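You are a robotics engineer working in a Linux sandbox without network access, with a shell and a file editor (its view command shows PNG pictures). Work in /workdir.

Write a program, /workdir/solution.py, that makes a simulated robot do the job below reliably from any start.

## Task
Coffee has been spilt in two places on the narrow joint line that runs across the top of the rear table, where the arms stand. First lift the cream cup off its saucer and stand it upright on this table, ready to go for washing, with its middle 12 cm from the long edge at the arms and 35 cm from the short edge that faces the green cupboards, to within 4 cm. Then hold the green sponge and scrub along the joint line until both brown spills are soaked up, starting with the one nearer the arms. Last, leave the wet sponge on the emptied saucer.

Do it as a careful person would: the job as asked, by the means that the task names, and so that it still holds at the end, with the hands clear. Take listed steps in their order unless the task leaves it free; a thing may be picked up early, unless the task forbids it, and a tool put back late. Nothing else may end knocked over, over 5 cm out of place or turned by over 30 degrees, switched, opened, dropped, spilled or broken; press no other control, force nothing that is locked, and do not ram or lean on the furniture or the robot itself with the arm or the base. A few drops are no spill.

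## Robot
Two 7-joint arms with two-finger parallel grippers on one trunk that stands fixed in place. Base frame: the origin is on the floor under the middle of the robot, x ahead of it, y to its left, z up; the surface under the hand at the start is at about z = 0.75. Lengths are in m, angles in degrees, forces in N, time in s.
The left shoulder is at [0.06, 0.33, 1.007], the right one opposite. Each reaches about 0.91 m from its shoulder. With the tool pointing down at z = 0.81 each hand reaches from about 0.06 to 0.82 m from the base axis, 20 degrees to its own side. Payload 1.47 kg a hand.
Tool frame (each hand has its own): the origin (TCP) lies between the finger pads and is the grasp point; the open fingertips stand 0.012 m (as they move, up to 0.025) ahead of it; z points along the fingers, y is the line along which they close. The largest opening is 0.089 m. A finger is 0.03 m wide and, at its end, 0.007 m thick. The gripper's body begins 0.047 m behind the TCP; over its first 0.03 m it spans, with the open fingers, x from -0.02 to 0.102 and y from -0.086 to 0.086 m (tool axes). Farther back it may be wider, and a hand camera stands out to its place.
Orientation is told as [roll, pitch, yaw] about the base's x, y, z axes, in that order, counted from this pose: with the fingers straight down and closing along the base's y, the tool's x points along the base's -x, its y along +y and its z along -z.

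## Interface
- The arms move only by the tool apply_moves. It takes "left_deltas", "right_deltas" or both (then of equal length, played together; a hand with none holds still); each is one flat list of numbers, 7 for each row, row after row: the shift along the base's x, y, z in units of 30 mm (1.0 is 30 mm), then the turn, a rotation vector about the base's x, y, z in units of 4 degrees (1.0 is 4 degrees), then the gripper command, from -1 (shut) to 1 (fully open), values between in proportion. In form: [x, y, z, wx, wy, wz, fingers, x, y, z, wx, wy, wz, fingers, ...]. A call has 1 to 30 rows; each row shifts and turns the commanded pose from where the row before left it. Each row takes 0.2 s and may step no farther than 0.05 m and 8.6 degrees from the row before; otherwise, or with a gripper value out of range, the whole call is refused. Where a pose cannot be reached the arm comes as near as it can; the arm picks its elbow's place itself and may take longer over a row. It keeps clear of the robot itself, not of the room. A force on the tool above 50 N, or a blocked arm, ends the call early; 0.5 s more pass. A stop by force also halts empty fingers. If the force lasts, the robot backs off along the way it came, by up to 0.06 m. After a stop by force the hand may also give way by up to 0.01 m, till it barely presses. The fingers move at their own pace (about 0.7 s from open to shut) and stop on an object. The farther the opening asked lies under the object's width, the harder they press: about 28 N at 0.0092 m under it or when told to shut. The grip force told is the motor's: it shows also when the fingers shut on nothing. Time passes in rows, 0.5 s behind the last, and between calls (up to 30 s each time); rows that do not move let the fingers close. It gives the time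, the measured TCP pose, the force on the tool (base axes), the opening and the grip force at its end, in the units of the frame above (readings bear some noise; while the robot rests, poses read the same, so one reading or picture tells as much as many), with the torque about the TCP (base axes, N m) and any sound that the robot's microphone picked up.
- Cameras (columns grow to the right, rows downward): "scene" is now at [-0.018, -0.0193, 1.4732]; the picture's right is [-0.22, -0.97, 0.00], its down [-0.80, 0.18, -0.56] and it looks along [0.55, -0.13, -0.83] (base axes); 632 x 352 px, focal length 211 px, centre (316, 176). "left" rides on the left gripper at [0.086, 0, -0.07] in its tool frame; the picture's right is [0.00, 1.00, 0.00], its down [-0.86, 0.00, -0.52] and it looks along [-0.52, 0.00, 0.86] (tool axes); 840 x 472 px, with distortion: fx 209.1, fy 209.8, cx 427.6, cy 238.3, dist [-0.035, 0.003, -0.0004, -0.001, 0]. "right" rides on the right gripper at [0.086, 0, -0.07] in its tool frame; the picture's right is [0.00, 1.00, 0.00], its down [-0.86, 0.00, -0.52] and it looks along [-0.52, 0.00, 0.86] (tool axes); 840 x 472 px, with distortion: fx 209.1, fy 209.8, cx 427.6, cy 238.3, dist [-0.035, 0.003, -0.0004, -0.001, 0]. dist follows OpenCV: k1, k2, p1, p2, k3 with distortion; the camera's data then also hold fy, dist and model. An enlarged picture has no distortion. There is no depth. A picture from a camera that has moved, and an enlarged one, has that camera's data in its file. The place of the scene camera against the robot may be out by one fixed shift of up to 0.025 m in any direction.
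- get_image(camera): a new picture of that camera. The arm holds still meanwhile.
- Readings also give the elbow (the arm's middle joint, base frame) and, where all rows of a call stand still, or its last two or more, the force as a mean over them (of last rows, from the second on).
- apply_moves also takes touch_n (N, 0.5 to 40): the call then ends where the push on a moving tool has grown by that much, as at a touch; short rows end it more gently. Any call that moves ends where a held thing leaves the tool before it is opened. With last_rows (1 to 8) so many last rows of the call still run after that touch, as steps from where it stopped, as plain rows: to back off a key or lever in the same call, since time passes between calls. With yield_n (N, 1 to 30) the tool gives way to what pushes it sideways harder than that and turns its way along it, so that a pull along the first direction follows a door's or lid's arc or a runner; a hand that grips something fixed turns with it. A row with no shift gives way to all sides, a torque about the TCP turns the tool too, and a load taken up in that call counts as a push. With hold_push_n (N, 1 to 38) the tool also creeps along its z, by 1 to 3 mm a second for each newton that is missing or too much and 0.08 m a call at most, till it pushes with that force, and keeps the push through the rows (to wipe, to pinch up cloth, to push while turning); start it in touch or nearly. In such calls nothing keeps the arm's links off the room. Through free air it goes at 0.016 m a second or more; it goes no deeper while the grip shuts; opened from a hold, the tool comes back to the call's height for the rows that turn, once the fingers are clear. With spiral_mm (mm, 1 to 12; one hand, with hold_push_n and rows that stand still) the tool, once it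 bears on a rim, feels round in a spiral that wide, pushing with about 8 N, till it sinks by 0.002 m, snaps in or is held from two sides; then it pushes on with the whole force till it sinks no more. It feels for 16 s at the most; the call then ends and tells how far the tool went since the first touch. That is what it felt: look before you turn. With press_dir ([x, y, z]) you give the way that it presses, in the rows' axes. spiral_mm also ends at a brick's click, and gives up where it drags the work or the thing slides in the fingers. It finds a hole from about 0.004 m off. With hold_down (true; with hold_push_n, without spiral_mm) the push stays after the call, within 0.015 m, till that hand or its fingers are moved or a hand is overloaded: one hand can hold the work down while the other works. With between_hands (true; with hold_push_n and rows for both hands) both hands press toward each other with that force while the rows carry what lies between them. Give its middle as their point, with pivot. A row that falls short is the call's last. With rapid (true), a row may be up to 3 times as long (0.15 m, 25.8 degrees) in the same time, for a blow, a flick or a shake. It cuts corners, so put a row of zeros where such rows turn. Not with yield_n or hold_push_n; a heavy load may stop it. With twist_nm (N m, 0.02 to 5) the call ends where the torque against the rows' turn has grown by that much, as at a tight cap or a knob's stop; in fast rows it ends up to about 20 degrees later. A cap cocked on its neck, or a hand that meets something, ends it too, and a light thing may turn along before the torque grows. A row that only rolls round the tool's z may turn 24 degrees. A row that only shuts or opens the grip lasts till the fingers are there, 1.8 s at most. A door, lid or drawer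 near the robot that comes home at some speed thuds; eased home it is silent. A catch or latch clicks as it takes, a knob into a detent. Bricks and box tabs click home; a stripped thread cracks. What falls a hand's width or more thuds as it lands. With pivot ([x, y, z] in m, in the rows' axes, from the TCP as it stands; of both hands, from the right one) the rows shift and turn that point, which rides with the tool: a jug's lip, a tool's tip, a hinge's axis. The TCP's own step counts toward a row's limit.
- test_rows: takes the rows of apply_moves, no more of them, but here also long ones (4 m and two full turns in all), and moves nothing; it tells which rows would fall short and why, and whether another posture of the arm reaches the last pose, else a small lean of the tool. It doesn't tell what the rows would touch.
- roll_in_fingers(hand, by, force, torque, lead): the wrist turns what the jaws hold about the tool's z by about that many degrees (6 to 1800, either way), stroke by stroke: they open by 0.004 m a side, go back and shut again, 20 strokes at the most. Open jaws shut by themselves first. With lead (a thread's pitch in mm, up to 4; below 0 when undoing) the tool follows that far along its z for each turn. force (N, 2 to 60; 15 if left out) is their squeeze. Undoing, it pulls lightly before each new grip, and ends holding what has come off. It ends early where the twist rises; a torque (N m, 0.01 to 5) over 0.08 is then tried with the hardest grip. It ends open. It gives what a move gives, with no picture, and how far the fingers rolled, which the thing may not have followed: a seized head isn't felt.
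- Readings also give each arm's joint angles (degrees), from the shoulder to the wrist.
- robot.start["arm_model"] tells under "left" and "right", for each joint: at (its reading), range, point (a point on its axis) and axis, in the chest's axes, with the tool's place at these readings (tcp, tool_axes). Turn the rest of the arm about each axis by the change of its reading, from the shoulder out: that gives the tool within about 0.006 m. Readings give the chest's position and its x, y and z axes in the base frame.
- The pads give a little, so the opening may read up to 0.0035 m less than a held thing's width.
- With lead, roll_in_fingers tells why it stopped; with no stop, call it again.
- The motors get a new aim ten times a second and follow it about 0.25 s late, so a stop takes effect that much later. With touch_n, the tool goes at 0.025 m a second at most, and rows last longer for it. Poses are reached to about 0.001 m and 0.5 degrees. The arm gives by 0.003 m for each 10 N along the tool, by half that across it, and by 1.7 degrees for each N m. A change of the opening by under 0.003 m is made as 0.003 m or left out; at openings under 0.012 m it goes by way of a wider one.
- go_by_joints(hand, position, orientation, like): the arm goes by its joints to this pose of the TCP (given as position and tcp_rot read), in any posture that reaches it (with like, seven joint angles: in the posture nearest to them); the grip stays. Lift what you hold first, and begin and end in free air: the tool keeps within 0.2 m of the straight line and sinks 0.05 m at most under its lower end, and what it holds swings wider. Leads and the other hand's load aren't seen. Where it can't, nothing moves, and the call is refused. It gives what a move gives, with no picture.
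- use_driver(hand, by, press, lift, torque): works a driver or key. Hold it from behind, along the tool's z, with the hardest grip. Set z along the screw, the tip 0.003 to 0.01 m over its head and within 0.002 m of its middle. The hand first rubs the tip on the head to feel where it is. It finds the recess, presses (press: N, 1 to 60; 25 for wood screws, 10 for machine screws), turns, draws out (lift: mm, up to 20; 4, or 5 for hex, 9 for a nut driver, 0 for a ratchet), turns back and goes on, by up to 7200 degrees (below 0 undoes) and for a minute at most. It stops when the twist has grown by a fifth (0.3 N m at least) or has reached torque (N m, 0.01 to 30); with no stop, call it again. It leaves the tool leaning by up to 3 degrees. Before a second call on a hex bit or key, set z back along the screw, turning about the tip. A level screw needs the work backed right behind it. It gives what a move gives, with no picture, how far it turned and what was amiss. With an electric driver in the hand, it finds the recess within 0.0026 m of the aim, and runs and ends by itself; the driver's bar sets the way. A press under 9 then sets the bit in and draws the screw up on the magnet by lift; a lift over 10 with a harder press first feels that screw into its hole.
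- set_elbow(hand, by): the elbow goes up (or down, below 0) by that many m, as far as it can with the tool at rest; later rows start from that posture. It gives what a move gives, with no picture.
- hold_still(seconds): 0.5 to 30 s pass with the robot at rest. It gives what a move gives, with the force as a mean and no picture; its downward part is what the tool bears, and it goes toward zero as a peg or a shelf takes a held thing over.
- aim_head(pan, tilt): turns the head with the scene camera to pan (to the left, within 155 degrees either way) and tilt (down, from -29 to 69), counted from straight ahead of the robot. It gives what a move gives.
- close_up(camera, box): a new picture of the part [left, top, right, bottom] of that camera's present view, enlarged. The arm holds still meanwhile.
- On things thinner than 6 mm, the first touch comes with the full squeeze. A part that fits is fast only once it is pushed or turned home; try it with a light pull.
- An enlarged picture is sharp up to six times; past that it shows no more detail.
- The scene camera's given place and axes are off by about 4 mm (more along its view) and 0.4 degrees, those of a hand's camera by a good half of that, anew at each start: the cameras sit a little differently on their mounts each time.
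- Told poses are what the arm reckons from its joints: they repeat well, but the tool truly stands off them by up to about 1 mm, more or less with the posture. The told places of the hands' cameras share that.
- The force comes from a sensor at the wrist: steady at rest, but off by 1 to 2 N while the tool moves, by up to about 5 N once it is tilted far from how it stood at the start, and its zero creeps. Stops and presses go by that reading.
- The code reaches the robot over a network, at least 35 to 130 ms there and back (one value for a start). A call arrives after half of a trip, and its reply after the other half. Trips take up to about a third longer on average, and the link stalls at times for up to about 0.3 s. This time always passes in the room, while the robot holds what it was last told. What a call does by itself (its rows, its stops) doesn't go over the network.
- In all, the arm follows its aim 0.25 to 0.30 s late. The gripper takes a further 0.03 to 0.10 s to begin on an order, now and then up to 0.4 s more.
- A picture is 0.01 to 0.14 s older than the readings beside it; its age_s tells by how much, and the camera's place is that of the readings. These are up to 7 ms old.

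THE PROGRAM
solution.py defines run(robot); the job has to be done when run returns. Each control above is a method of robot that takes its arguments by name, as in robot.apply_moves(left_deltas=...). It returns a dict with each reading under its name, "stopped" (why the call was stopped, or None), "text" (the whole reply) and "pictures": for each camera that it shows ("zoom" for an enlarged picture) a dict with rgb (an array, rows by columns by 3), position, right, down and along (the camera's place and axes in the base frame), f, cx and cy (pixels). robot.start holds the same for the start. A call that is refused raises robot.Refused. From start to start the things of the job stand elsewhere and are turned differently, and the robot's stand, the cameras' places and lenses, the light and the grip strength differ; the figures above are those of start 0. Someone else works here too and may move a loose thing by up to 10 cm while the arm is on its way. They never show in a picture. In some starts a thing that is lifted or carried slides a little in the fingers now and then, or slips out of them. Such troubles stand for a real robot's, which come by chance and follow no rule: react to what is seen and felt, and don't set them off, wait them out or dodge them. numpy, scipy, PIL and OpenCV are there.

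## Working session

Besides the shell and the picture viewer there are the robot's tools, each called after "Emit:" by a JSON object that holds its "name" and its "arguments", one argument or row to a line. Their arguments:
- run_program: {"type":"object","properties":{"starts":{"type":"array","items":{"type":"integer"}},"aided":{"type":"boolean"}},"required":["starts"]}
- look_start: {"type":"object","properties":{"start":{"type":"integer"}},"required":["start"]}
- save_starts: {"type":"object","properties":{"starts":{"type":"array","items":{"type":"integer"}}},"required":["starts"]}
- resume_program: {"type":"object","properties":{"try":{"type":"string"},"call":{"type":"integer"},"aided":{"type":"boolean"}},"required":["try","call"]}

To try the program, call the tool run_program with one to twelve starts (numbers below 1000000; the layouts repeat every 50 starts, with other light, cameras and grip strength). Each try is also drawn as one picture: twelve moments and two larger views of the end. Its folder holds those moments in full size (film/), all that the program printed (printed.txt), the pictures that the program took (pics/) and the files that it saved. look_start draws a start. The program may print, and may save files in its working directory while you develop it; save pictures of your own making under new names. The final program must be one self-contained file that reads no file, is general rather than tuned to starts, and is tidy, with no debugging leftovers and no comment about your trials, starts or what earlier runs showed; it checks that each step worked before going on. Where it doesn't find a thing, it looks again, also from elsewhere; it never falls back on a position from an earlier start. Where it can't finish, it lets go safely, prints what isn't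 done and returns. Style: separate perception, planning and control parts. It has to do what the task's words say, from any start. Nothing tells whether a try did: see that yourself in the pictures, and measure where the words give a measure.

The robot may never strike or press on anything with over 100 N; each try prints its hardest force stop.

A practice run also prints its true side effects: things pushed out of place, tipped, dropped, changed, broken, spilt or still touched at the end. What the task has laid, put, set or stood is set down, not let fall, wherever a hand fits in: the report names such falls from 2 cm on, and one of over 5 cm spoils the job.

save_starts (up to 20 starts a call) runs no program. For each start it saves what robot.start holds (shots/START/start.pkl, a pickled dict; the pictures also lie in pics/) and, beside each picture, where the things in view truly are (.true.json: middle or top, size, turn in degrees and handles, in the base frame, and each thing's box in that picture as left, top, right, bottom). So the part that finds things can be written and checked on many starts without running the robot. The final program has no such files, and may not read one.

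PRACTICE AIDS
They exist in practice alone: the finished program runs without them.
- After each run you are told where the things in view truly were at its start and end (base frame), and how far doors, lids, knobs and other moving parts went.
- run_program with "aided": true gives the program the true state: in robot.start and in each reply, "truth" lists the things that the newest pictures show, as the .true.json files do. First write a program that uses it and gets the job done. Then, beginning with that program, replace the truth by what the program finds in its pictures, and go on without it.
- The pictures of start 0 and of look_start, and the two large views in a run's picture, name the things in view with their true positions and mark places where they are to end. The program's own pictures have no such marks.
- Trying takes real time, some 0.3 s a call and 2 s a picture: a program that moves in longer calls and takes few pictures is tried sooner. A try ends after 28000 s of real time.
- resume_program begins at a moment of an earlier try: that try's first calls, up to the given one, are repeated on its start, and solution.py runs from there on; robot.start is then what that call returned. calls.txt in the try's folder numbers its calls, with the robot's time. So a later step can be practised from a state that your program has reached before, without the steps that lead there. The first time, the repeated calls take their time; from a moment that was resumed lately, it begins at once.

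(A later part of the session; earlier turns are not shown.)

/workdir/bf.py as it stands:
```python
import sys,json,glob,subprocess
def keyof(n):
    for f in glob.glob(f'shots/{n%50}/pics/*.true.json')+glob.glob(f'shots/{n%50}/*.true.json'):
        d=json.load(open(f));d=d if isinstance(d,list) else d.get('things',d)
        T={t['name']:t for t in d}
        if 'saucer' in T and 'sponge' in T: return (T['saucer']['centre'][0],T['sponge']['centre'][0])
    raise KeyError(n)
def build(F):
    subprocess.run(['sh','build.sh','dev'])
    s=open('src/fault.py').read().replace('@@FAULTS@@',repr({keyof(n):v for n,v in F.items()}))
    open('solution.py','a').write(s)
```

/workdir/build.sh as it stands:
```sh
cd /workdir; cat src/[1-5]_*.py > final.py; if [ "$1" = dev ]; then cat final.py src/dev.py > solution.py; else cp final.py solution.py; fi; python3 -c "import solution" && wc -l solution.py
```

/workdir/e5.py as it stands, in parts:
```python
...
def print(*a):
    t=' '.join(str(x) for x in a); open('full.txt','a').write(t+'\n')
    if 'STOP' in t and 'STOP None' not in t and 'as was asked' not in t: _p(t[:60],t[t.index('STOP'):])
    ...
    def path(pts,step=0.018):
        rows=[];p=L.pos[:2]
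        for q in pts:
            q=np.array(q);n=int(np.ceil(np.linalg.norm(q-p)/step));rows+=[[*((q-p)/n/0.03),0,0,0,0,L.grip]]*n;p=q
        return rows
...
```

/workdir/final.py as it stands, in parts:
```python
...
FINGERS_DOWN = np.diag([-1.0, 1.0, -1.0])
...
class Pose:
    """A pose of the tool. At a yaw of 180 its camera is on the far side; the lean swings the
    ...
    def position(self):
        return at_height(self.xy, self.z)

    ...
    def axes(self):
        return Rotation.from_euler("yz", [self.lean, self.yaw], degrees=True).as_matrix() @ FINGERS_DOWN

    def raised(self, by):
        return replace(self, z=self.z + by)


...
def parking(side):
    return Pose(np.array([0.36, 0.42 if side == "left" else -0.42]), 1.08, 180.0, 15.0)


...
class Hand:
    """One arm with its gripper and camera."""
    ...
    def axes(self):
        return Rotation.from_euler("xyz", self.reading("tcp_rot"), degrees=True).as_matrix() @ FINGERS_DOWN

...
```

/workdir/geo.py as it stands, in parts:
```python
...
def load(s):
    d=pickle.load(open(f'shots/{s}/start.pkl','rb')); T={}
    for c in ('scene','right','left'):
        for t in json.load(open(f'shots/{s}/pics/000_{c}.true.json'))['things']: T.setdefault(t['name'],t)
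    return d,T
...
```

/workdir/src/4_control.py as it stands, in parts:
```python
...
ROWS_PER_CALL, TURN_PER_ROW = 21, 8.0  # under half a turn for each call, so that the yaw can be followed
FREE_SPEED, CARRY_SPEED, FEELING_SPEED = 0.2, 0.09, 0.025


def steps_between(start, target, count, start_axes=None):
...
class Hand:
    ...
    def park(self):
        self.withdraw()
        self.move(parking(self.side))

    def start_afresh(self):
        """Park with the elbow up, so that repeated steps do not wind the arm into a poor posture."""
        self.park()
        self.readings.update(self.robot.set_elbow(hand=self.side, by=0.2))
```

```bash
cd /workdir && grep LOOK runs/018_start2/full.txt | cut -c1-260 | sed -E 's/look_from\/look\/look//' | head -32; sed -n 1,90p runs/018_start2/calls.txt | cut -c1-140 | tail -50; python3 -c "
import pickle
s=pickle.load(open('shots/0/start.pkl','rb'))
for side in ('left','right'):
    m=s['arm_model'][side]
    print(side, m['range'])
"
```

```text
LOOK right 0_survey/search/ [('coffee', [0.515, -0.033, 0.783], 0), ('sponge', [0.316, -0.028, 0.766], None), ('saucer', [0.508, -0.023, 0.76], 0)]
LOOK right 1_survey/search/ [('coffee', [0.515, -0.033, 0.783], 0), ('sponge', [0.316, -0.028, 0.766], None), ('saucer', [0.508, -0.023, 0.76], 0)]
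LOOK left 2_survey/search/ [('coffee', [0.515, -0.033, 0.783], 0), ('sponge', [0.316, -0.028, 0.766], None), ('saucer', [0.508, -0.023, 0.76], 0)]
LOOK right 3_move_cup/search/ [('coffee', [0.515, -0.033, 0.783], 0), ('sponge', [0.316, -0.028, 0.766], None), ('saucer', [0.508, -0.023, 0.76], 0)]
LOOK right 4_stand_cup_aside/move_cup/look/look [('coffee', [0.515, -0.033, 0.783], 0), ('sponge', [0.316, -0.028, 0.766], None), ('saucer', [0.508, -0.023, 0.76], 0)]
LOOK right 5_move_cup/take_cup/measure_cup/look/look [('coffee', [0.515, -0.033, 0.783], 0), ('sponge', [0.316, -0.028, 0.766], None), ('saucer', [0.508, -0.023, 0.76], 0)]
LOOK right 6_move_cup/take_cup/measure_cup/look/look [('coffee', [0.515, -0.033, 0.783], 0), ('sponge', [0.316, -0.028, 0.766], None), ('saucer', [0.508, -0.023, 0.76], 0)]
LOOK right 7_stand_cup_aside/see_to_fallen_cup/ [('coffee', [0.51, -0.034, 0.787], 80), ('sponge', [0.316, -0.028, 0.766], None), ('saucer', [0.508, -0.023, 0.76], 0)]
LOOK right 8_stand_cup_aside/see_to_fallen_cup/ [('coffee', [0.51, -0.034, 0.787], 80), ('sponge', [0.316, -0.028, 0.766], None), ('saucer', [0.508, -0.023, 0.76], 0)]
LOOK right 9_stand_cup_aside/see_to_fallen_cup/ [('coffee', [0.51, -0.034, 0.787], 80), ('sponge', [0.316, -0.028, 0.766], None), ('saucer', [0.508, -0.023, 0.76], 0)]
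LOOK right 10_stand_cup_aside/see_to_fallen_cup/ [('coffee', [0.51, -0.034, 0.787], 80), ('sponge', [0.316, -0.028, 0.766], None), ('saucer', [0.508, -0.023, 0.76], 0)]
LOOK right 11_stand_cup_aside/see_to_fallen_cup/ [('coffee', [0.51, -0.034, 0.787], 80), ('sponge', [0.316, -0.028, 0.766], None), ('saucer', [0.508, -0.023, 0.76], 0)]
LOOK right 12_stand_cup_aside/see_to_fallen_cup/ [('coffee', [0.51, -0.034, 0.787], 80), ('sponge', [0.316, -0.028, 0.766], None), ('saucer', [0.508, -0.023, 0.76], 0)]
LOOK right 13_stand_cup_aside/see_to_fallen_cup/ [('coffee', [0.51, -0.034, 0.787], 80), ('sponge', [0.316, -0.028, 0.766], None), ('saucer', [0.508, -0.023, 0.76], 0)]
LOOK right 14_stand_cup_aside/see_to_fallen_cup/ [('coffee', [0.526, -0.054, 0.789], 52), ('sponge', [0.316, -0.028, 0.766], None), ('saucer', [0.511, -0.024, 0.76], 0)]
LOOK right 15_stand_cup_aside/see_to_fallen_cup/ [('coffee', [0.526, -0.054, 0.789], 52), ('sponge', [0.316, -0.028, 0.766], None), ('saucer', [0.511, -0.024, 0.76], 0)]
LOOK right 16_stand_cup_aside/see_to_fallen_cup/ [('coffee', [0.526, -0.054, 0.789], 52), ('sponge', [0.316, -0.028, 0.766], None), ('saucer', [0.511, -0.024, 0.76], 0)]
LOOK right 17_stand_cup_aside/see_to_fallen_cup/ [('coffee', [0.526, -0.054, 0.789], 52), ('sponge', [0.316, -0.028, 0.766], None), ('saucer', [0.511, -0.024, 0.76], 0)]
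LOOK right 18_stand_cup_aside/see_to_fallen_cup/ [('coffee', [0.526, -0.054, 0.789], 52), ('sponge', [0.316, -0.028, 0.766], None), ('saucer', [0.511, -0.024, 0.76], 0)]
LOOK right 19_stand_cup_aside/see_to_fallen_cup/ [('coffee', [0.526, -0.054, 0.789], 52), ('sponge', [0.316, -0.028, 0.766], None), ('saucer', [0.511, -0.024, 0.76], 0)]
LOOK right 20_stand_cup_aside/see_to_fallen_cup/ [('coffee', [0.526, -0.054, 0.789], 52), ('sponge', [0.316, -0.028, 0.766], None), ('saucer', [0.511, -0.024, 0.76], 0)]
LOOK right 21_stand_cup_aside/see_to_fallen_cup/ [('coffee', [0.307, -0.18, 0.778], 0), ('sponge', [0.316, -0.028, 0.766], None), ('saucer', [0.511, -0.024, 0.76], 0)]
LOOK right 22_stand_cup_aside/see_to_fallen_cup/ [('coffee', [0.307, -0.18, 0.778], 0), ('sponge', [0.316, -0.028, 0.766], None), ('saucer', [0.511, -0.024, 0.76], 0)]
LOOK right 23_stand_cup_aside/see_to_fallen_cup/ [('coffee', [0.307, -0.18, 0.778], 0), ('sponge', [0.316, -0.028, 0.766], None), ('saucer', [0.511, -0.024, 0.76], 0)]
LOOK right 24_stand_cup_aside/see_to_fallen_cup/ [('coffee', [0.307, -0.18, 0.778], 0), ('sponge', [0.316, -0.028, 0.766], None), ('saucer', [0.511, -0.024, 0.76], 0)]
LOOK right 25_stand_cup_aside/see_to_fallen_cup/ [('coffee', [0.307, -0.18, 0.778], 0), ('sponge', [0.316, -0.028, 0.766], None), ('saucer', [0.511, -0.024, 0.76], 0)]
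LOOK right 26_stand_cup_aside/see_to_fallen_cup/ [('coffee', [0.307, -0.18, 0.778], 0), ('sponge', [0.316, -0.028, 0.766], None), ('saucer', [0.511, -0.024, 0.76], 0)]
LOOK right 27_stand_cup_aside/see_to_fallen_cup/ [('coffee', [0.307, -0.18, 0.778], 0), ('sponge', [0.316, -0.028, 0.766], None), ('saucer', [0.511, -0.024, 0.76], 0)]
LOOK right 28_move_cup/search/ [('coffee', [0.307, -0.18, 0.778], 0), ('sponge', [0.316, -0.028, 0.766], None), ('saucer', [0.511, -0.024, 0.76], 0)]
LOOK left 29_scrub_once/take_sponge/search/ [('coffee', [0.307, -0.18, 0.778], 0), ('sponge', [0.316, -0.028, 0.766], None), ('saucer', [0.511, -0.024, 0.76], 0)]
LOOK left 30_scrub_once/take_sponge/look/look [('coffee', [0.307, -0.18, 0.778], 0), ('sponge', [0.316, -0.028, 0.766], None), ('saucer', [0.511, -0.024, 0.76], 0)]
LOOK left 31_scrub_once/take_sponge/look/look [('coffee', [0.307, -0.18, 0.778], 0), ('sponge', [0.317, -0.029, 0.766], None), ('saucer', [0.511, -0.024, 0.76], 0)]
41 65.5 s apply_moves
42 65.6 s get_image
43 78.0 s apply_moves
44 79.0 s set_elbow
45 79.1 s test_rows
46 82.3 s apply_moves
47 84.0 s apply_moves
48 85.2 s apply_moves
49 87.6 s apply_moves
50 89.0 s apply_moves
51 90.1 s apply_moves
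52 92.9 s apply_moves
53 97.1 s apply_moves
54 99.3 s apply_moves
55 100.4 s apply_moves
56 101.5 s apply_moves
57 103.3 s apply_moves
58 104.4 s apply_moves
59 107.6 s apply_moves
60 108.8 s set_elbow
61 110.7 s apply_moves
62 110.7 s get_image
63 112.6 s apply_moves
64 112.7 s get_image
65 114.8 s apply_moves
66 114.9 s get_image
67 122.5 s apply_moves
68 122.6 s get_image
69 124.3 s apply_moves
70 124.4 s get_image
71 126.1 s apply_moves
72 126.2 s get_image
73 127.7 s apply_moves
74 127.8 s get_image
75 139.2 s apply_moves
76 140.1 s set_elbow
77 140.3 s test_rows
78 140.4 s test_rows
79 140.5 s test_rows
80 143.6 s apply_moves
81 145.2 s apply_moves
82 146.3 s apply_moves
83 148.7 s apply_moves
84 150.4 s apply_moves
85 151.4 s apply_moves
86 153.5 s apply_moves
87 157.2 s apply_moves
88 159.8 s apply_moves
89 160.9 s apply_moves
90 161.9 s apply_moves
left [[-175.0, 175.0], [-116.0, 118.0], [-175.0, 175.0], [-3.0, 181.0], [-175.0, 175.0], [-95.0, 178.0], [-175.0, 175.0]]
right [[-175.0, 175.0], [-116.0, 118.0], [-175.0, 175.0], [-3.0, 181.0], [-175.0, 175.0], [-95.0, 178.0], [-175.0, 175.0]]
```

```bash
cd /workdir && cat src/x_resume.py; sed -n 90,125p runs/018_start2/calls.txt | tr '\n' ';'; cp final.py /tmp/f.py; cat > /tmp/stub.py <<'EOF'

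def run(robot):
    s=dict(robot.start)
    for side in ('left','right'):
        print(side, s[side+'_position'], s[side+'_tcp_rot'], s[side+'_joint angles'], s[side+'_elbow'])
        p=parking(side)
        rot=Rotation.from_matrix(p.axes@FINGERS_DOWN.T).as_euler('xyz',degrees=True)
        print(rot)
        try:
            r=robot.go_by_joints(hand=side, position=p.position.tolist(), orientation=rot.tolist(), like=[-5,-46,-10,139.5,-4,71,-12])
            print(r['time'], r['stopped'], r[side+'_position'], r[side+'_tcp_rot'], r[side+'_joint angles'], r[side+'_elbow'])
            print(r['text'][:300])
        except robot.Refused as e: print('refused', e)
EOF
sh build.sh; cat final.py /tmp/stub.py > solution.py
```

```text
def run(robot):
    job=Job(robot)
    job.table=job.search(job.right,'t',find_table)
    job.saucer=np.array([t for t in robot.get_image(camera='right')['truth'] if t['name']=='saucer'][0]['centre'][:2])
    cf=Hand.can_follow;n=[0]
    def can(s,p):
        r=cf(s,p);n[0]+=1
        if r: print(n[0],s.side,'yaw %.0f lean %.0f -> %.0f %.0f'%(p[2].yaw,p[2].lean,p[-1].yaw,p[-1].lean),p[-1].xy.round(2))
        return r
    Hand.can_follow=can
    try:
        job.stand_cup_up()
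    except (Setback,JobError) as e: print(e)
90 161.9 s apply_moves;91 163.7 s apply_moves;92 164.8 s apply_moves;93 167.2 s apply_moves;94 168.6 s set_elbow;95 171.2 s apply_moves;96 171.3 s get_image;97 173.2 s apply_moves;98 173.3 s get_image;99 176.2 s apply_moves;100 176.3 s get_image;101 183.9 s apply_moves;102 183.9 s get_image;103 185.5 s apply_moves;104 185.6 s get_image;105 186.9 s apply_moves;106 187.0 s get_image;107 188.4 s apply_moves;108 188.5 s get_image;109 199.8 s apply_moves;110 201.4 s set_elbow;111 204.1 s apply_moves;112 204.2 s get_image;113 206.9 s apply_moves;114 208.8 s apply_moves;115 208.9 s get_image;116 212.9 s apply_moves;117 213.0 s get_image;118 214.2 s apply_moves;119 216.6 s apply_moves;120 218.2 s apply_moves;121 218.3 s get_image;122 219.6 s apply_moves;123 223.4 s apply_moves;124 226.0 s apply_moves;125 229.7 s apply_moves;1111 solution.py
```

Emit:
{"name": "resume_program", "arguments": {
  "try": "runs/018_start2",
  "call": 113
}}

```text
start 2: the program ran to its end; ended at 212 s after 2 calls; force stops 0; side effects: none; picture: runs/019_start2/film.png
truly, at the start (base frame, m): coffee cup middle [0.515, -0.033, 0.783], turned -55.0 degrees; rear table top [0.557, 0.2, 0.75], turned 90.0 degrees; sponge middle [0.316, -0.028, 0.766]; saucer middle [0.508, -0.023, 0.76], turned 90.0 degrees; glasses case lid middle [0.499, -0.178, 0.779], turned to -0.0 degrees (shut 0.0, open 95.0); glasses case middle [0.499, -0.178, 0.759], turned 114.0 degrees; kitchen roll middle [0.819, 0.189, 0.862], turned 90.0 degrees; glass pebble middle [0.225, 0.435, 0.753], turned -110.0 degrees
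truly, at the end (base frame, m): coffee cup middle [0.307, -0.18, 0.778], turned -64.0 degrees; rear table top [0.557, 0.2, 0.75], turned 90.0 degrees; sponge middle [0.316, -0.028, 0.766]; saucer middle [0.511, -0.024, 0.76], turned 89.0 degrees; glass pebble middle [0.248, 0.481, 0.753], turned -150.0 degrees; glass pebble middle [0.225, 0.435, 0.753], turned -110.0 degrees; plastic wrapping film middle [0.458, 0.58, 0.754], its own corners [[0.619, 0.526, 0.758], [0.542, 0.73, 0.754], [0.304, 0.624, 0.762], [0.375, 0.471, 0.782]], 90% lying open; glasses case lid middle [0.499, -0.178, 0.779], turned to -0.0 degrees (shut 0.0, open 95.0); glasses case middle [0.499, -0.178, 0.759], turned 114.0 degrees
truly, parts that move: glasses case lid turns from 0 (shut) to 95 (open) degrees: -0 at the start, -0 to -0 on the way, -0 at the end
left [0.3601, 0.4194, 1.0801] [0.4, 15.2, -179.8] [105.4, 20.9, -142.7, 113.5, -156.8, -72.4, 137.3] [0.0731, 0.2579, 1.2961]
[  0.  15. 180.]
refused it found no way there; nothing moved
right [0.3597, -0.4185, 1.0802] [-0.1, 15.1, 179.9] [-134.5, 64.2, 144.2, 136.8, -37.7, 86.5, 21.2] [-0.0901, -0.5259, 1.1729]
[  0.  15. 180.]
211.5 None [0.36, -0.4193, 1.0801] [0.0, 15.1, -180.0] [-5.3, -45.8, -9.9, 139.7, -3.9, 70.9, -12.4] [-0.1141, -0.3231, 1.2481]
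time: 211.5
left_position: [0.3601, 0.4192, 1.08]
left_tcp_rot: [0.4, 15.2, -179.8]
left_wrist_force: [-0.1, -0.4, 0.3]
left_torque: [0.05, 0.03, -0.01]
left_grip_width: 0.0888
left_finger_force: 0.1
left_joint angles: [105.4, 20.9, -142.6, 113.5, -156.8, -72.4, 137.3]
left_elbow: [0.0731, 0.2579, 1
```

```bash
cd /workdir && cat > /tmp/stub.py <<'EOF'

def run(robot):
    s=dict(robot.start)
    side='left'
    h=Hand(robot,side,s);h.last_yaw=180
    def go(p,like):
        rot=Rotation.from_matrix(p.axes@FINGERS_DOWN.T).as_euler('xyz',degrees=True)
        try:
            r=robot.go_by_joints(hand=side, position=p.position.tolist(), orientation=rot.tolist(), like=like)
            s.update(r)
            print('ok',p, r['time'], r['stopped'], r[side+'_position'], r[side+'_tcp_rot'], r[side+'_joint angles'], r[side+'_elbow']);return True
        except robot.Refused as e: print('refused',p, e)
    R=[-5,-46,-10,139.5,-4,71,-12]
    for x,z,lean in ((0.36,0.98,15),(0.36,1.2,15),(0.42,1.1,40),(0.48,1.15,60),(0.52,1.2,80),(0.5,1.0,60)):
        if go(Pose(np.array([x,0.42]),z,180,lean),R): break
    go(parking(side),R)
EOF
cat final.py /tmp/stub.py > solution.py
```

```text
(no output)
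```

Emit:
{"name": "resume_program", "arguments": {
  "try": "runs/018_start2",
  "call": 113
}}

```text
start 2: the program ran to its end; ended at 212 s after 2 calls; force stops 0; side effects: none; picture: runs/020_start2/film.png
truly, at the start (base frame, m): coffee cup middle [0.515, -0.033, 0.783], turned -55.0 degrees; rear table top [0.557, 0.2, 0.75], turned 90.0 degrees; sponge middle [0.316, -0.028, 0.766]; saucer middle [0.508, -0.023, 0.76], turned 90.0 degrees; glasses case lid middle [0.499, -0.178, 0.779], turned to -0.0 degrees (shut 0.0, open 95.0); glasses case middle [0.499, -0.178, 0.759], turned 114.0 degrees; kitchen roll middle [0.819, 0.189, 0.862], turned 90.0 degrees; glass pebble middle [0.225, 0.435, 0.753], turned -110.0 degrees
truly, at the end (base frame, m): coffee cup middle [0.307, -0.18, 0.778], turned -64.0 degrees; rear table top [0.557, 0.2, 0.75], turned 90.0 degrees; sponge middle [0.316, -0.028, 0.766]; saucer middle [0.511, -0.024, 0.76], turned 89.0 degrees; plastic wrapping film middle [0.458, 0.58, 0.754], its own corners [[0.619, 0.526, 0.758], [0.542, 0.73, 0.754], [0.304, 0.624, 0.762], [0.375, 0.471, 0.782]], 90% lying open; glasses case lid middle [0.499, -0.178, 0.779], turned to -0.0 degrees (shut 0.0, open 95.0); glasses case middle [0.499, -0.178, 0.759], turned 114.0 degrees
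truly, parts that move: glasses case lid turns from 0 (shut) to 95 (open) degrees: -0 at the start, -0 to -0 on the way, -0 at the end
ok Pose(xy=array([0.36, 0.42]), z=0.98, yaw=180, lean=15) 210.9 None [0.3597, 0.4197, 0.9795] [-0.1, 15.2, -179.8] [7.8, -49.0, -23.9, 155.7, -18.2, 56.6, -2.4] [-0.1251, 0.3771, 1.2352]
ok Pose(xy=array([0.36, 0.42]), z=1.08, yaw=180.0, lean=15.0) 212.2 None [0.3603, 0.4202, 1.0805] [0.0, 15.1, 179.9] [-5.2, -45.7, -10.2, 139.6, -4.0, 70.9, -12.6] [-0.1141, 0.323, 1.2489]
```

```bash
cd /workdir && python3 - <<'EOF'
import re
p='src/4_control.py';s=open(p).read()
old=s[s.index('    def start_afresh'):]
new='''    def start_afresh(self):
        """Park in the rest posture, so that repeated steps do not wind the arm into a poor one."""
        self.park()
        pose = parking(self.side)
        orientation = Rotation.from_matrix(pose.axes @ FINGERS_DOWN).as_euler("xyz", degrees=True)
        for dip in (0.0, 0.1):  # unwinding the wrist takes the tool lower
            with suppress(self.robot.Refused):
                reply = self.robot.go_by_joints(hand=self.side, position=pose.raised(-dip).position.tolist(),
                                                orientation=orientation.tolist(), like=REST_POSTURE)
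                self.readings.update(reply)
                self.last_yaw = pose.yaw
                return


'''
s=s.replace(old,new)
s=s.replace("FREE_SPEED, CARRY_SPEED, FEELING_SPEED = 0.2, 0.09, 0.025\n","FREE_SPEED, CARRY_SPEED, FEELING_SPEED = 0.2, 0.09, 0.025\nREST_POSTURE = [-5, -46, -10, 140, -4, 71, -12]  # joint angles of either arm when parked\n")
open(p,'w').write(s)
EOF
python3 - <<'EOF'
import sys;sys.path.insert(0,'/workdir')
import os;os.chdir('/workdir')
from bf import *
build({2:[('drop','move_cup/move',2,0.3),('drop','wipe',2,0.5)],
4:[('drop','move_cup/move',2,0.2),('drop','wipe',4,0.5),('drop','put_sponge_on_saucer/carry_sponge',2,0.6)],
8:[('drop','move_cup/move',2,0.25),('drop','wipe',6,0.5)],
5:[('drop','move_cup/move',2,0.3),('drop','carry_sponge',2,0.5)],
6:[('drop','move_cup/move',2,0.15),('drop','carry_sponge',2,0.3)],
12:[('drop','move_cup/move',2,0.5),('drop','carry_sponge',2,0.7)],
13:[('drop','move_cup/move',2,0.3),('drop','put_sponge_on_saucer/carry_sponge',1,0.8)],
16:[('drop','move_cup/move',2,0.35),('drop','put_sponge_on_saucer/carry_sponge',1,0.95)],
})
EOF
```

```text
1160 solution.py
```

Emit:
{"name": "run_program", "arguments": {
  "starts": [2,4,8,5,6,12,13,16],
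  "aided": true
}}

```text
start 2: the program ran to its end; ended at 234 s after 136 calls; force stops 0; side effects: none; picture: runs/021_start2/film.png
truly, at the start (base frame, m): coffee cup middle [0.515, -0.033, 0.783], turned -55.0 degrees; rear table top [0.557, 0.2, 0.75], turned 90.0 degrees; sponge middle [0.316, -0.028, 0.766]; saucer middle [0.508, -0.023, 0.76], turned 90.0 degrees; glasses case lid middle [0.499, -0.178, 0.779], turned to -0.0 degrees (shut 0.0, open 95.0); glasses case middle [0.499, -0.178, 0.759], turned 114.0 degrees; kitchen roll middle [0.819, 0.189, 0.862], turned 90.0 degrees; glass pebble middle [0.225, 0.435, 0.753], turned -110.0 degrees
truly, at the end (base frame, m): coffee cup middle [0.311, -0.177, 0.778], turned -67.0 degrees; rear table top [0.557, 0.2, 0.75], turned 90.0 degrees; sponge middle [0.51, -0.024, 0.778]; saucer middle [0.508, -0.023, 0.76], turned 90.0 degrees; plastic wrapping film middle [0.458, 0.58, 0.754], its own corners [[0.619, 0.526, 0.758], [0.542, 0.73, 0.754], [0.304, 0.624, 0.762], [0.375, 0.471, 0.782]], 90% lying open; glasses case lid middle [0.499, -0.178, 0.779], turned to -0.0 degrees (shut 0.0, open 95.0); glasses case middle [0.499, -0.178, 0.759], turned 114.0 degrees
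truly, parts that move: glasses case lid turns from 0 (shut) to 95 (open) degrees: -0 at the start, -0 to -0 on the way, -0 at the end
Setback: INJECTED drop of the cup.
Setback: INJECTED drop of the sponge.
Done: the cup is at its place, both spills are soaked up and the sponge is on the saucer.

start 4: the program ran to its end; ended at 240 s after 132 calls; force stops 0; side effects: none; picture: runs/021_start4/film.png
truly, at the start (base frame, m): coffee cup middle [0.698, -0.121, 0.783], turned -55.0 degrees; rear table top [0.657, 0.15, 0.75], turned 90.0 degrees; sponge middle [0.592, 0.031, 0.766]; saucer middle [0.691, -0.112, 0.76], turned 90.0 degrees; glasses case lid middle [0.683, -0.267, 0.779], turned to -0.0 degrees (shut 0.0, open 95.0); glasses case middle [0.683, -0.267, 0.759], turned 114.0 degrees
truly, at the end (base frame, m): coffee cup middle [0.418, -0.222, 0.778], turned -54.0 degrees; rear table top [0.657, 0.15, 0.75], turned 90.0 degrees; sponge middle [0.693, -0.114, 0.778]; saucer middle [0.691, -0.112, 0.76], turned 90.0 degrees; plastic wrapping film middle [0.558, 0.53, 0.754], its own corners [[0.719, 0.476, 0.758], [0.642, 0.68, 0.754], [0.404, 0.574, 0.762], [0.475, 0.421, 0.782]], 90% lying open
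truly, parts that move: glasses case lid turns from 0 (shut) to 95 (open) degrees: -0 at the start, -0 to -0 on the way, -0 at the end; small easel prop leg turns from 0 (shut) to 39 (open) degrees: 38.9 at the start, 38.9 to 38.9 on the way, 38.9 at the end
Setback: INJECTED drop of the cup.
Setback: INJECTED drop of the sponge.
Done: the cup is at its place, both spills are soaked up and the sponge is on the saucer.

start 8: the program ran to its end; ended at 313 s after 172 calls; force stops 0; side effects: none; picture: runs/021_start8/film.png
truly, at the start (base frame, m): coffee cup middle [0.598, -0.061, 0.783], turned -55.0 degrees; rear table top [0.557, 0.25, 0.75], turned 90.0 degrees; sponge middle [0.283, 0.131, 0.766]; saucer middle [0.591, -0.051, 0.76], turned 90.0 degrees; glasses case lid middle [0.583, -0.205, 0.779], turned to -0.0 degrees (shut 0.0, open 95.0); glasses case middle [0.583, -0.205, 0.759], turned 114.0 degrees; glass pebble middle [0.289, 0.499, 0.753], turned 130.0 degrees; kitchen roll middle [0.819, 0.238, 0.862], turned 90.0 degrees; glass pebble middle [0.248, 0.531, 0.753], turned -150.0 degrees; plastic wrapping film middle [0.458, 0.63, 0.754], its own corners [[0.62, 0.576, 0.758], [0.542, 0.779, 0.754], [0.304, 0.674, 0.762], [0.375, 0.521, 0.782]], 90% lying open
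truly, at the end (base frame, m): coffee cup middle [0.316, -0.123, 0.778], turned -50.0 degrees; rear table top [0.557, 0.25, 0.75], turned 90.0 degrees; sponge middle [0.593, -0.052, 0.778]; saucer middle [0.591, -0.051, 0.76], turned 90.0 degrees; plastic wrapping film middle [0.458, 0.63, 0.754], its own corners [[0.62, 0.576, 0.758], [0.542, 0.779, 0.754], [0.304, 0.674, 0.762], [0.375, 0.521, 0.782]], 90% lying open; glasses case lid middle [0.583, -0.205, 0.779], turned to -0.0 degrees (shut 0.0, open 95.0); glasses case middle [0.583, -0.205, 0.759], turned 114.0 degrees
truly, parts that move: glasses case lid turns from 0 (shut) to 95 (open) degrees: -0 at the start, -0 to -0 on the way, -0 at the end; small easel prop leg turns from 0 (shut) to 39 (open) degrees: 38.9 at the start, 38.9 to 38.9 on the way, 38.9 at the end
Setback: INJECTED drop of the cup.
Setback: the cup slipped out of the fingers.
Setback: INJECTED drop of the sponge.
Done: the cup is at its place, both spills are soaked up and the sponge is on the saucer.

start 5: the program ran to its end; ended at 267 s after 140 calls; force stops 0; side effects: none; picture: runs/021_start5/film.png
truly, at the start (base frame, m): coffee cup middle [0.679, -0.032, 0.783], turned -55.0 degrees; rear table top [0.607, 0.2, 0.75], turned 90.0 degrees; sponge middle [0.291, 0.099, 0.766]; saucer middle [0.672, -0.023, 0.76], turned 90.0 degrees; glasses case lid middle [0.664, -0.178, 0.779], turned to -0.0 degrees (shut 0.0, open 95.0); glasses case middle [0.664, -0.178, 0.759], turned 114.0 degrees
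truly, at the end (base frame, m): coffee cup middle [0.365, -0.174, 0.778], turned -58.0 degrees; rear table top [0.607, 0.2, 0.75], turned 90.0 degrees; sponge middle [0.675, -0.023, 0.778]; saucer middle [0.672, -0.023, 0.76], turned 90.0 degrees; plastic wrapping film middle [0.508, 0.58, 0.754], its own corners [[0.669, 0.526, 0.758], [0.592, 0.73, 0.754], [0.354, 0.624, 0.762], [0.425, 0.471, 0.782]], 90% lying open
truly, parts that move: glasses case lid turns from 0 (shut) to 95 (open) degrees: -0 at the start, -0 to -0 on the way, -0 at the end; small easel prop leg turns from 0 (shut) to 39 (open) degrees: 38.9 at the start, 38.9 to 38.9 on the way, 38.9 at the end
Setback: INJECTED drop of the cup.
Setback: INJECTED drop of the sponge.
Done: the cup is at its place, both spills are soaked up and the sponge is on the saucer.

start 6: the program ran to its end; ended at 200 s after 106 calls; force stops 0; side effects: none; picture: runs/021_start6/film.png
truly, at the start (base frame, m): coffee cup middle [0.701, -0.032, 0.783], turned -55.0 degrees; rear table top [0.607, 0.2, 0.75], turned 90.0 degrees; sponge middle [0.527, -0.075, 0.766]; saucer middle [0.694, -0.023, 0.76], turned 90.0 degrees; glasses case lid middle [0.685, -0.178, 0.779], turned to -0.0 degrees (shut 0.0, open 95.0); glasses case middle [0.685, -0.178, 0.759], turned 114.0 degrees; glass pebble middle [0.275, 0.435, 0.753], turned -110.0 degrees; glass pebble middle [0.267, 0.46, 0.753], turned -30.0 degrees
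truly, at the end (base frame, m): coffee cup middle [0.369, -0.176, 0.778], turned -55.0 degrees; rear table top [0.607, 0.2, 0.75], turned 90.0 degrees; sponge middle [0.696, -0.024, 0.778]; saucer middle [0.694, -0.023, 0.76], turned 90.0 degrees; plastic wrapping film middle [0.508, 0.58, 0.754], its own corners [[0.669, 0.526, 0.758], [0.592, 0.73, 0.754], [0.354, 0.624, 0.762], [0.425, 0.471, 0.782]], 90% lying open
truly, parts that move: glasses case lid turns from 0 (shut) to 95 (open) degrees: -0 at the start, -0 to -0 on the way, -0 at the end; small easel prop leg turns from 0 (shut) to 39 (open) degrees: 38.9 at the start, 38.9 to 38.9 on the way, 38.9 at the end
Setback: INJECTED drop of the sponge.
Done: the cup is at its place, both spills are soaked up and the sponge is on the saucer.

start 12: the program ran to its end; ended at 248 s after 140 calls; force stops 0; side effects: none; picture: runs/021_start12/film.png
truly, at the start (base frame, m): coffee cup middle [0.598, -0.089, 0.783], turned -55.0 degrees; rear table top [0.557, 0.2, 0.75], turned 90.0 degrees; sponge middle [0.549, 0.074, 0.766]; saucer middle [0.591, -0.079, 0.76], turned 90.0 degrees; glasses case lid middle [0.583, -0.233, 0.779], turned to -0.0 degrees (shut 0.0, open 95.0); glasses case middle [0.583, -0.233, 0.759], turned 114.0 degrees; glass pebble middle [0.318, 0.439, 0.753], turned 90.0 degrees
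truly, at the end (base frame, m): coffee cup middle [0.319, -0.166, 0.778], turned -46.0 degrees; rear table top [0.557, 0.2, 0.75], turned 90.0 degrees; sponge middle [0.594, -0.082, 0.778]; saucer middle [0.591, -0.079, 0.76], turned 90.0 degrees; plastic wrapping film middle [0.458, 0.58, 0.754], its own corners [[0.619, 0.526, 0.758], [0.542, 0.73, 0.754], [0.304, 0.624, 0.762], [0.375, 0.471, 0.782]], 90% lying open; glasses case lid middle [0.583, -0.233, 0.779], turned to -0.0 degrees (shut 0.0, open 95.0); glasses case middle [0.583, -0.233, 0.759], turned 114.0 degrees
truly, parts that move: glasses case lid turns from 0 (shut) to 95 (open) degrees: -0 at the start, -0 to -0 on the way, -0 at the end; small easel prop leg turns from 0 (shut) to 39 (open) degrees: 38.9 at the start, 38.9 to 38.9 on the way, 38.9 at the end
Setback: INJECTED drop of the cup.
Setback: INJECTED drop of the sponge.
Done: the cup is at its place, both spills are soaked up and the sponge is on the saucer.

start 13: the program ran to its end; ended at 231 s after 136 calls; force stops 0; side effects: none; picture: runs/021_start13/film.png
truly, at the start (base frame, m): coffee cup middle [0.566, 0.017, 0.783], turned -55.0 degrees; rear table top [0.657, 0.25, 0.75], turned 90.0 degrees; sponge middle [0.411, 0.098, 0.766]; saucer middle [0.559, 0.027, 0.76], turned 90.0 degrees; glasses case lid middle [0.55, -0.128, 0.779], turned to -0.0 degrees (shut 0.0, open 95.0); glasses case middle [0.55, -0.128, 0.759], turned 114.0 degrees; glass pebble middle [0.326, 0.485, 0.753], turned -110.0 degrees
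truly, at the end (base frame, m): coffee cup middle [0.416, -0.124, 0.778], turned -55.0 degrees; rear table top [0.657, 0.25, 0.75], turned 90.0 degrees; sponge middle [0.564, 0.024, 0.778]; saucer middle [0.559, 0.027, 0.76], turned 90.0 degrees; plastic wrapping film middle [0.558, 0.63, 0.754], its own corners [[0.72, 0.576, 0.758], [0.642, 0.779, 0.754], [0.404, 0.674, 0.762], [0.475, 0.521, 0.782]], 90% lying open
truly, parts that move: glasses case lid turns from 0 (shut) to 95 (open) degrees: -0 at the start, -0 to -0 on the way, -0 at the end
Setback: INJECTED drop of the cup.
Setback: INJECTED drop of the sponge.
Done: the cup is at its place, both spills are soaked up and the sponge is on the saucer.

start 16: the program ran to its end; ended at 227 s after 132 calls; force stops 0; side effects: none; picture: runs/021_start16/film.png
truly, at the start (base frame, m): coffee cup middle [0.59, -0.033, 0.783], turned -55.0 degrees; rear table top [0.657, 0.2, 0.75], turned 90.0 degrees; sponge middle [0.373, -0.015, 0.766]; saucer middle [0.583, -0.023, 0.76], turned 90.0 degrees; glasses case lid middle [0.574, -0.178, 0.779], turned to -0.0 degrees (shut 0.0, open 95.0); glasses case middle [0.574, -0.178, 0.759], turned 114.0 degrees
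truly, at the end (base frame, m): coffee cup middle [0.414, -0.175, 0.778], turned -54.0 degrees; rear table top [0.657, 0.2, 0.75], turned 90.0 degrees; sponge middle [0.585, -0.024, 0.778]; saucer middle [0.583, -0.023, 0.76], turned 90.0 degrees; plastic wrapping film middle [0.558, 0.58, 0.754], its own corners [[0.719, 0.526, 0.758], [0.642, 0.73, 0.754], [0.404, 0.624, 0.762], [0.475, 0.471, 0.782]], 90% lying open; glasses case lid middle [0.574, -0.178, 0.779], turned to -0.0 degrees (shut 0.0, open 95.0)
truly, parts that move: glasses case lid turns from 0 (shut) to 95 (open) degrees: -0 at the start, -0 to -0 on the way, -0 at the end
Setback: INJECTED drop of the cup.
Setback: INJECTED drop of the sponge.
Done: the cup is at its place, both spills are soaked up and the sponge is on the saucer.
```

```bash
cd /workdir && sh build.sh dev
```

```text
1160 solution.py
```

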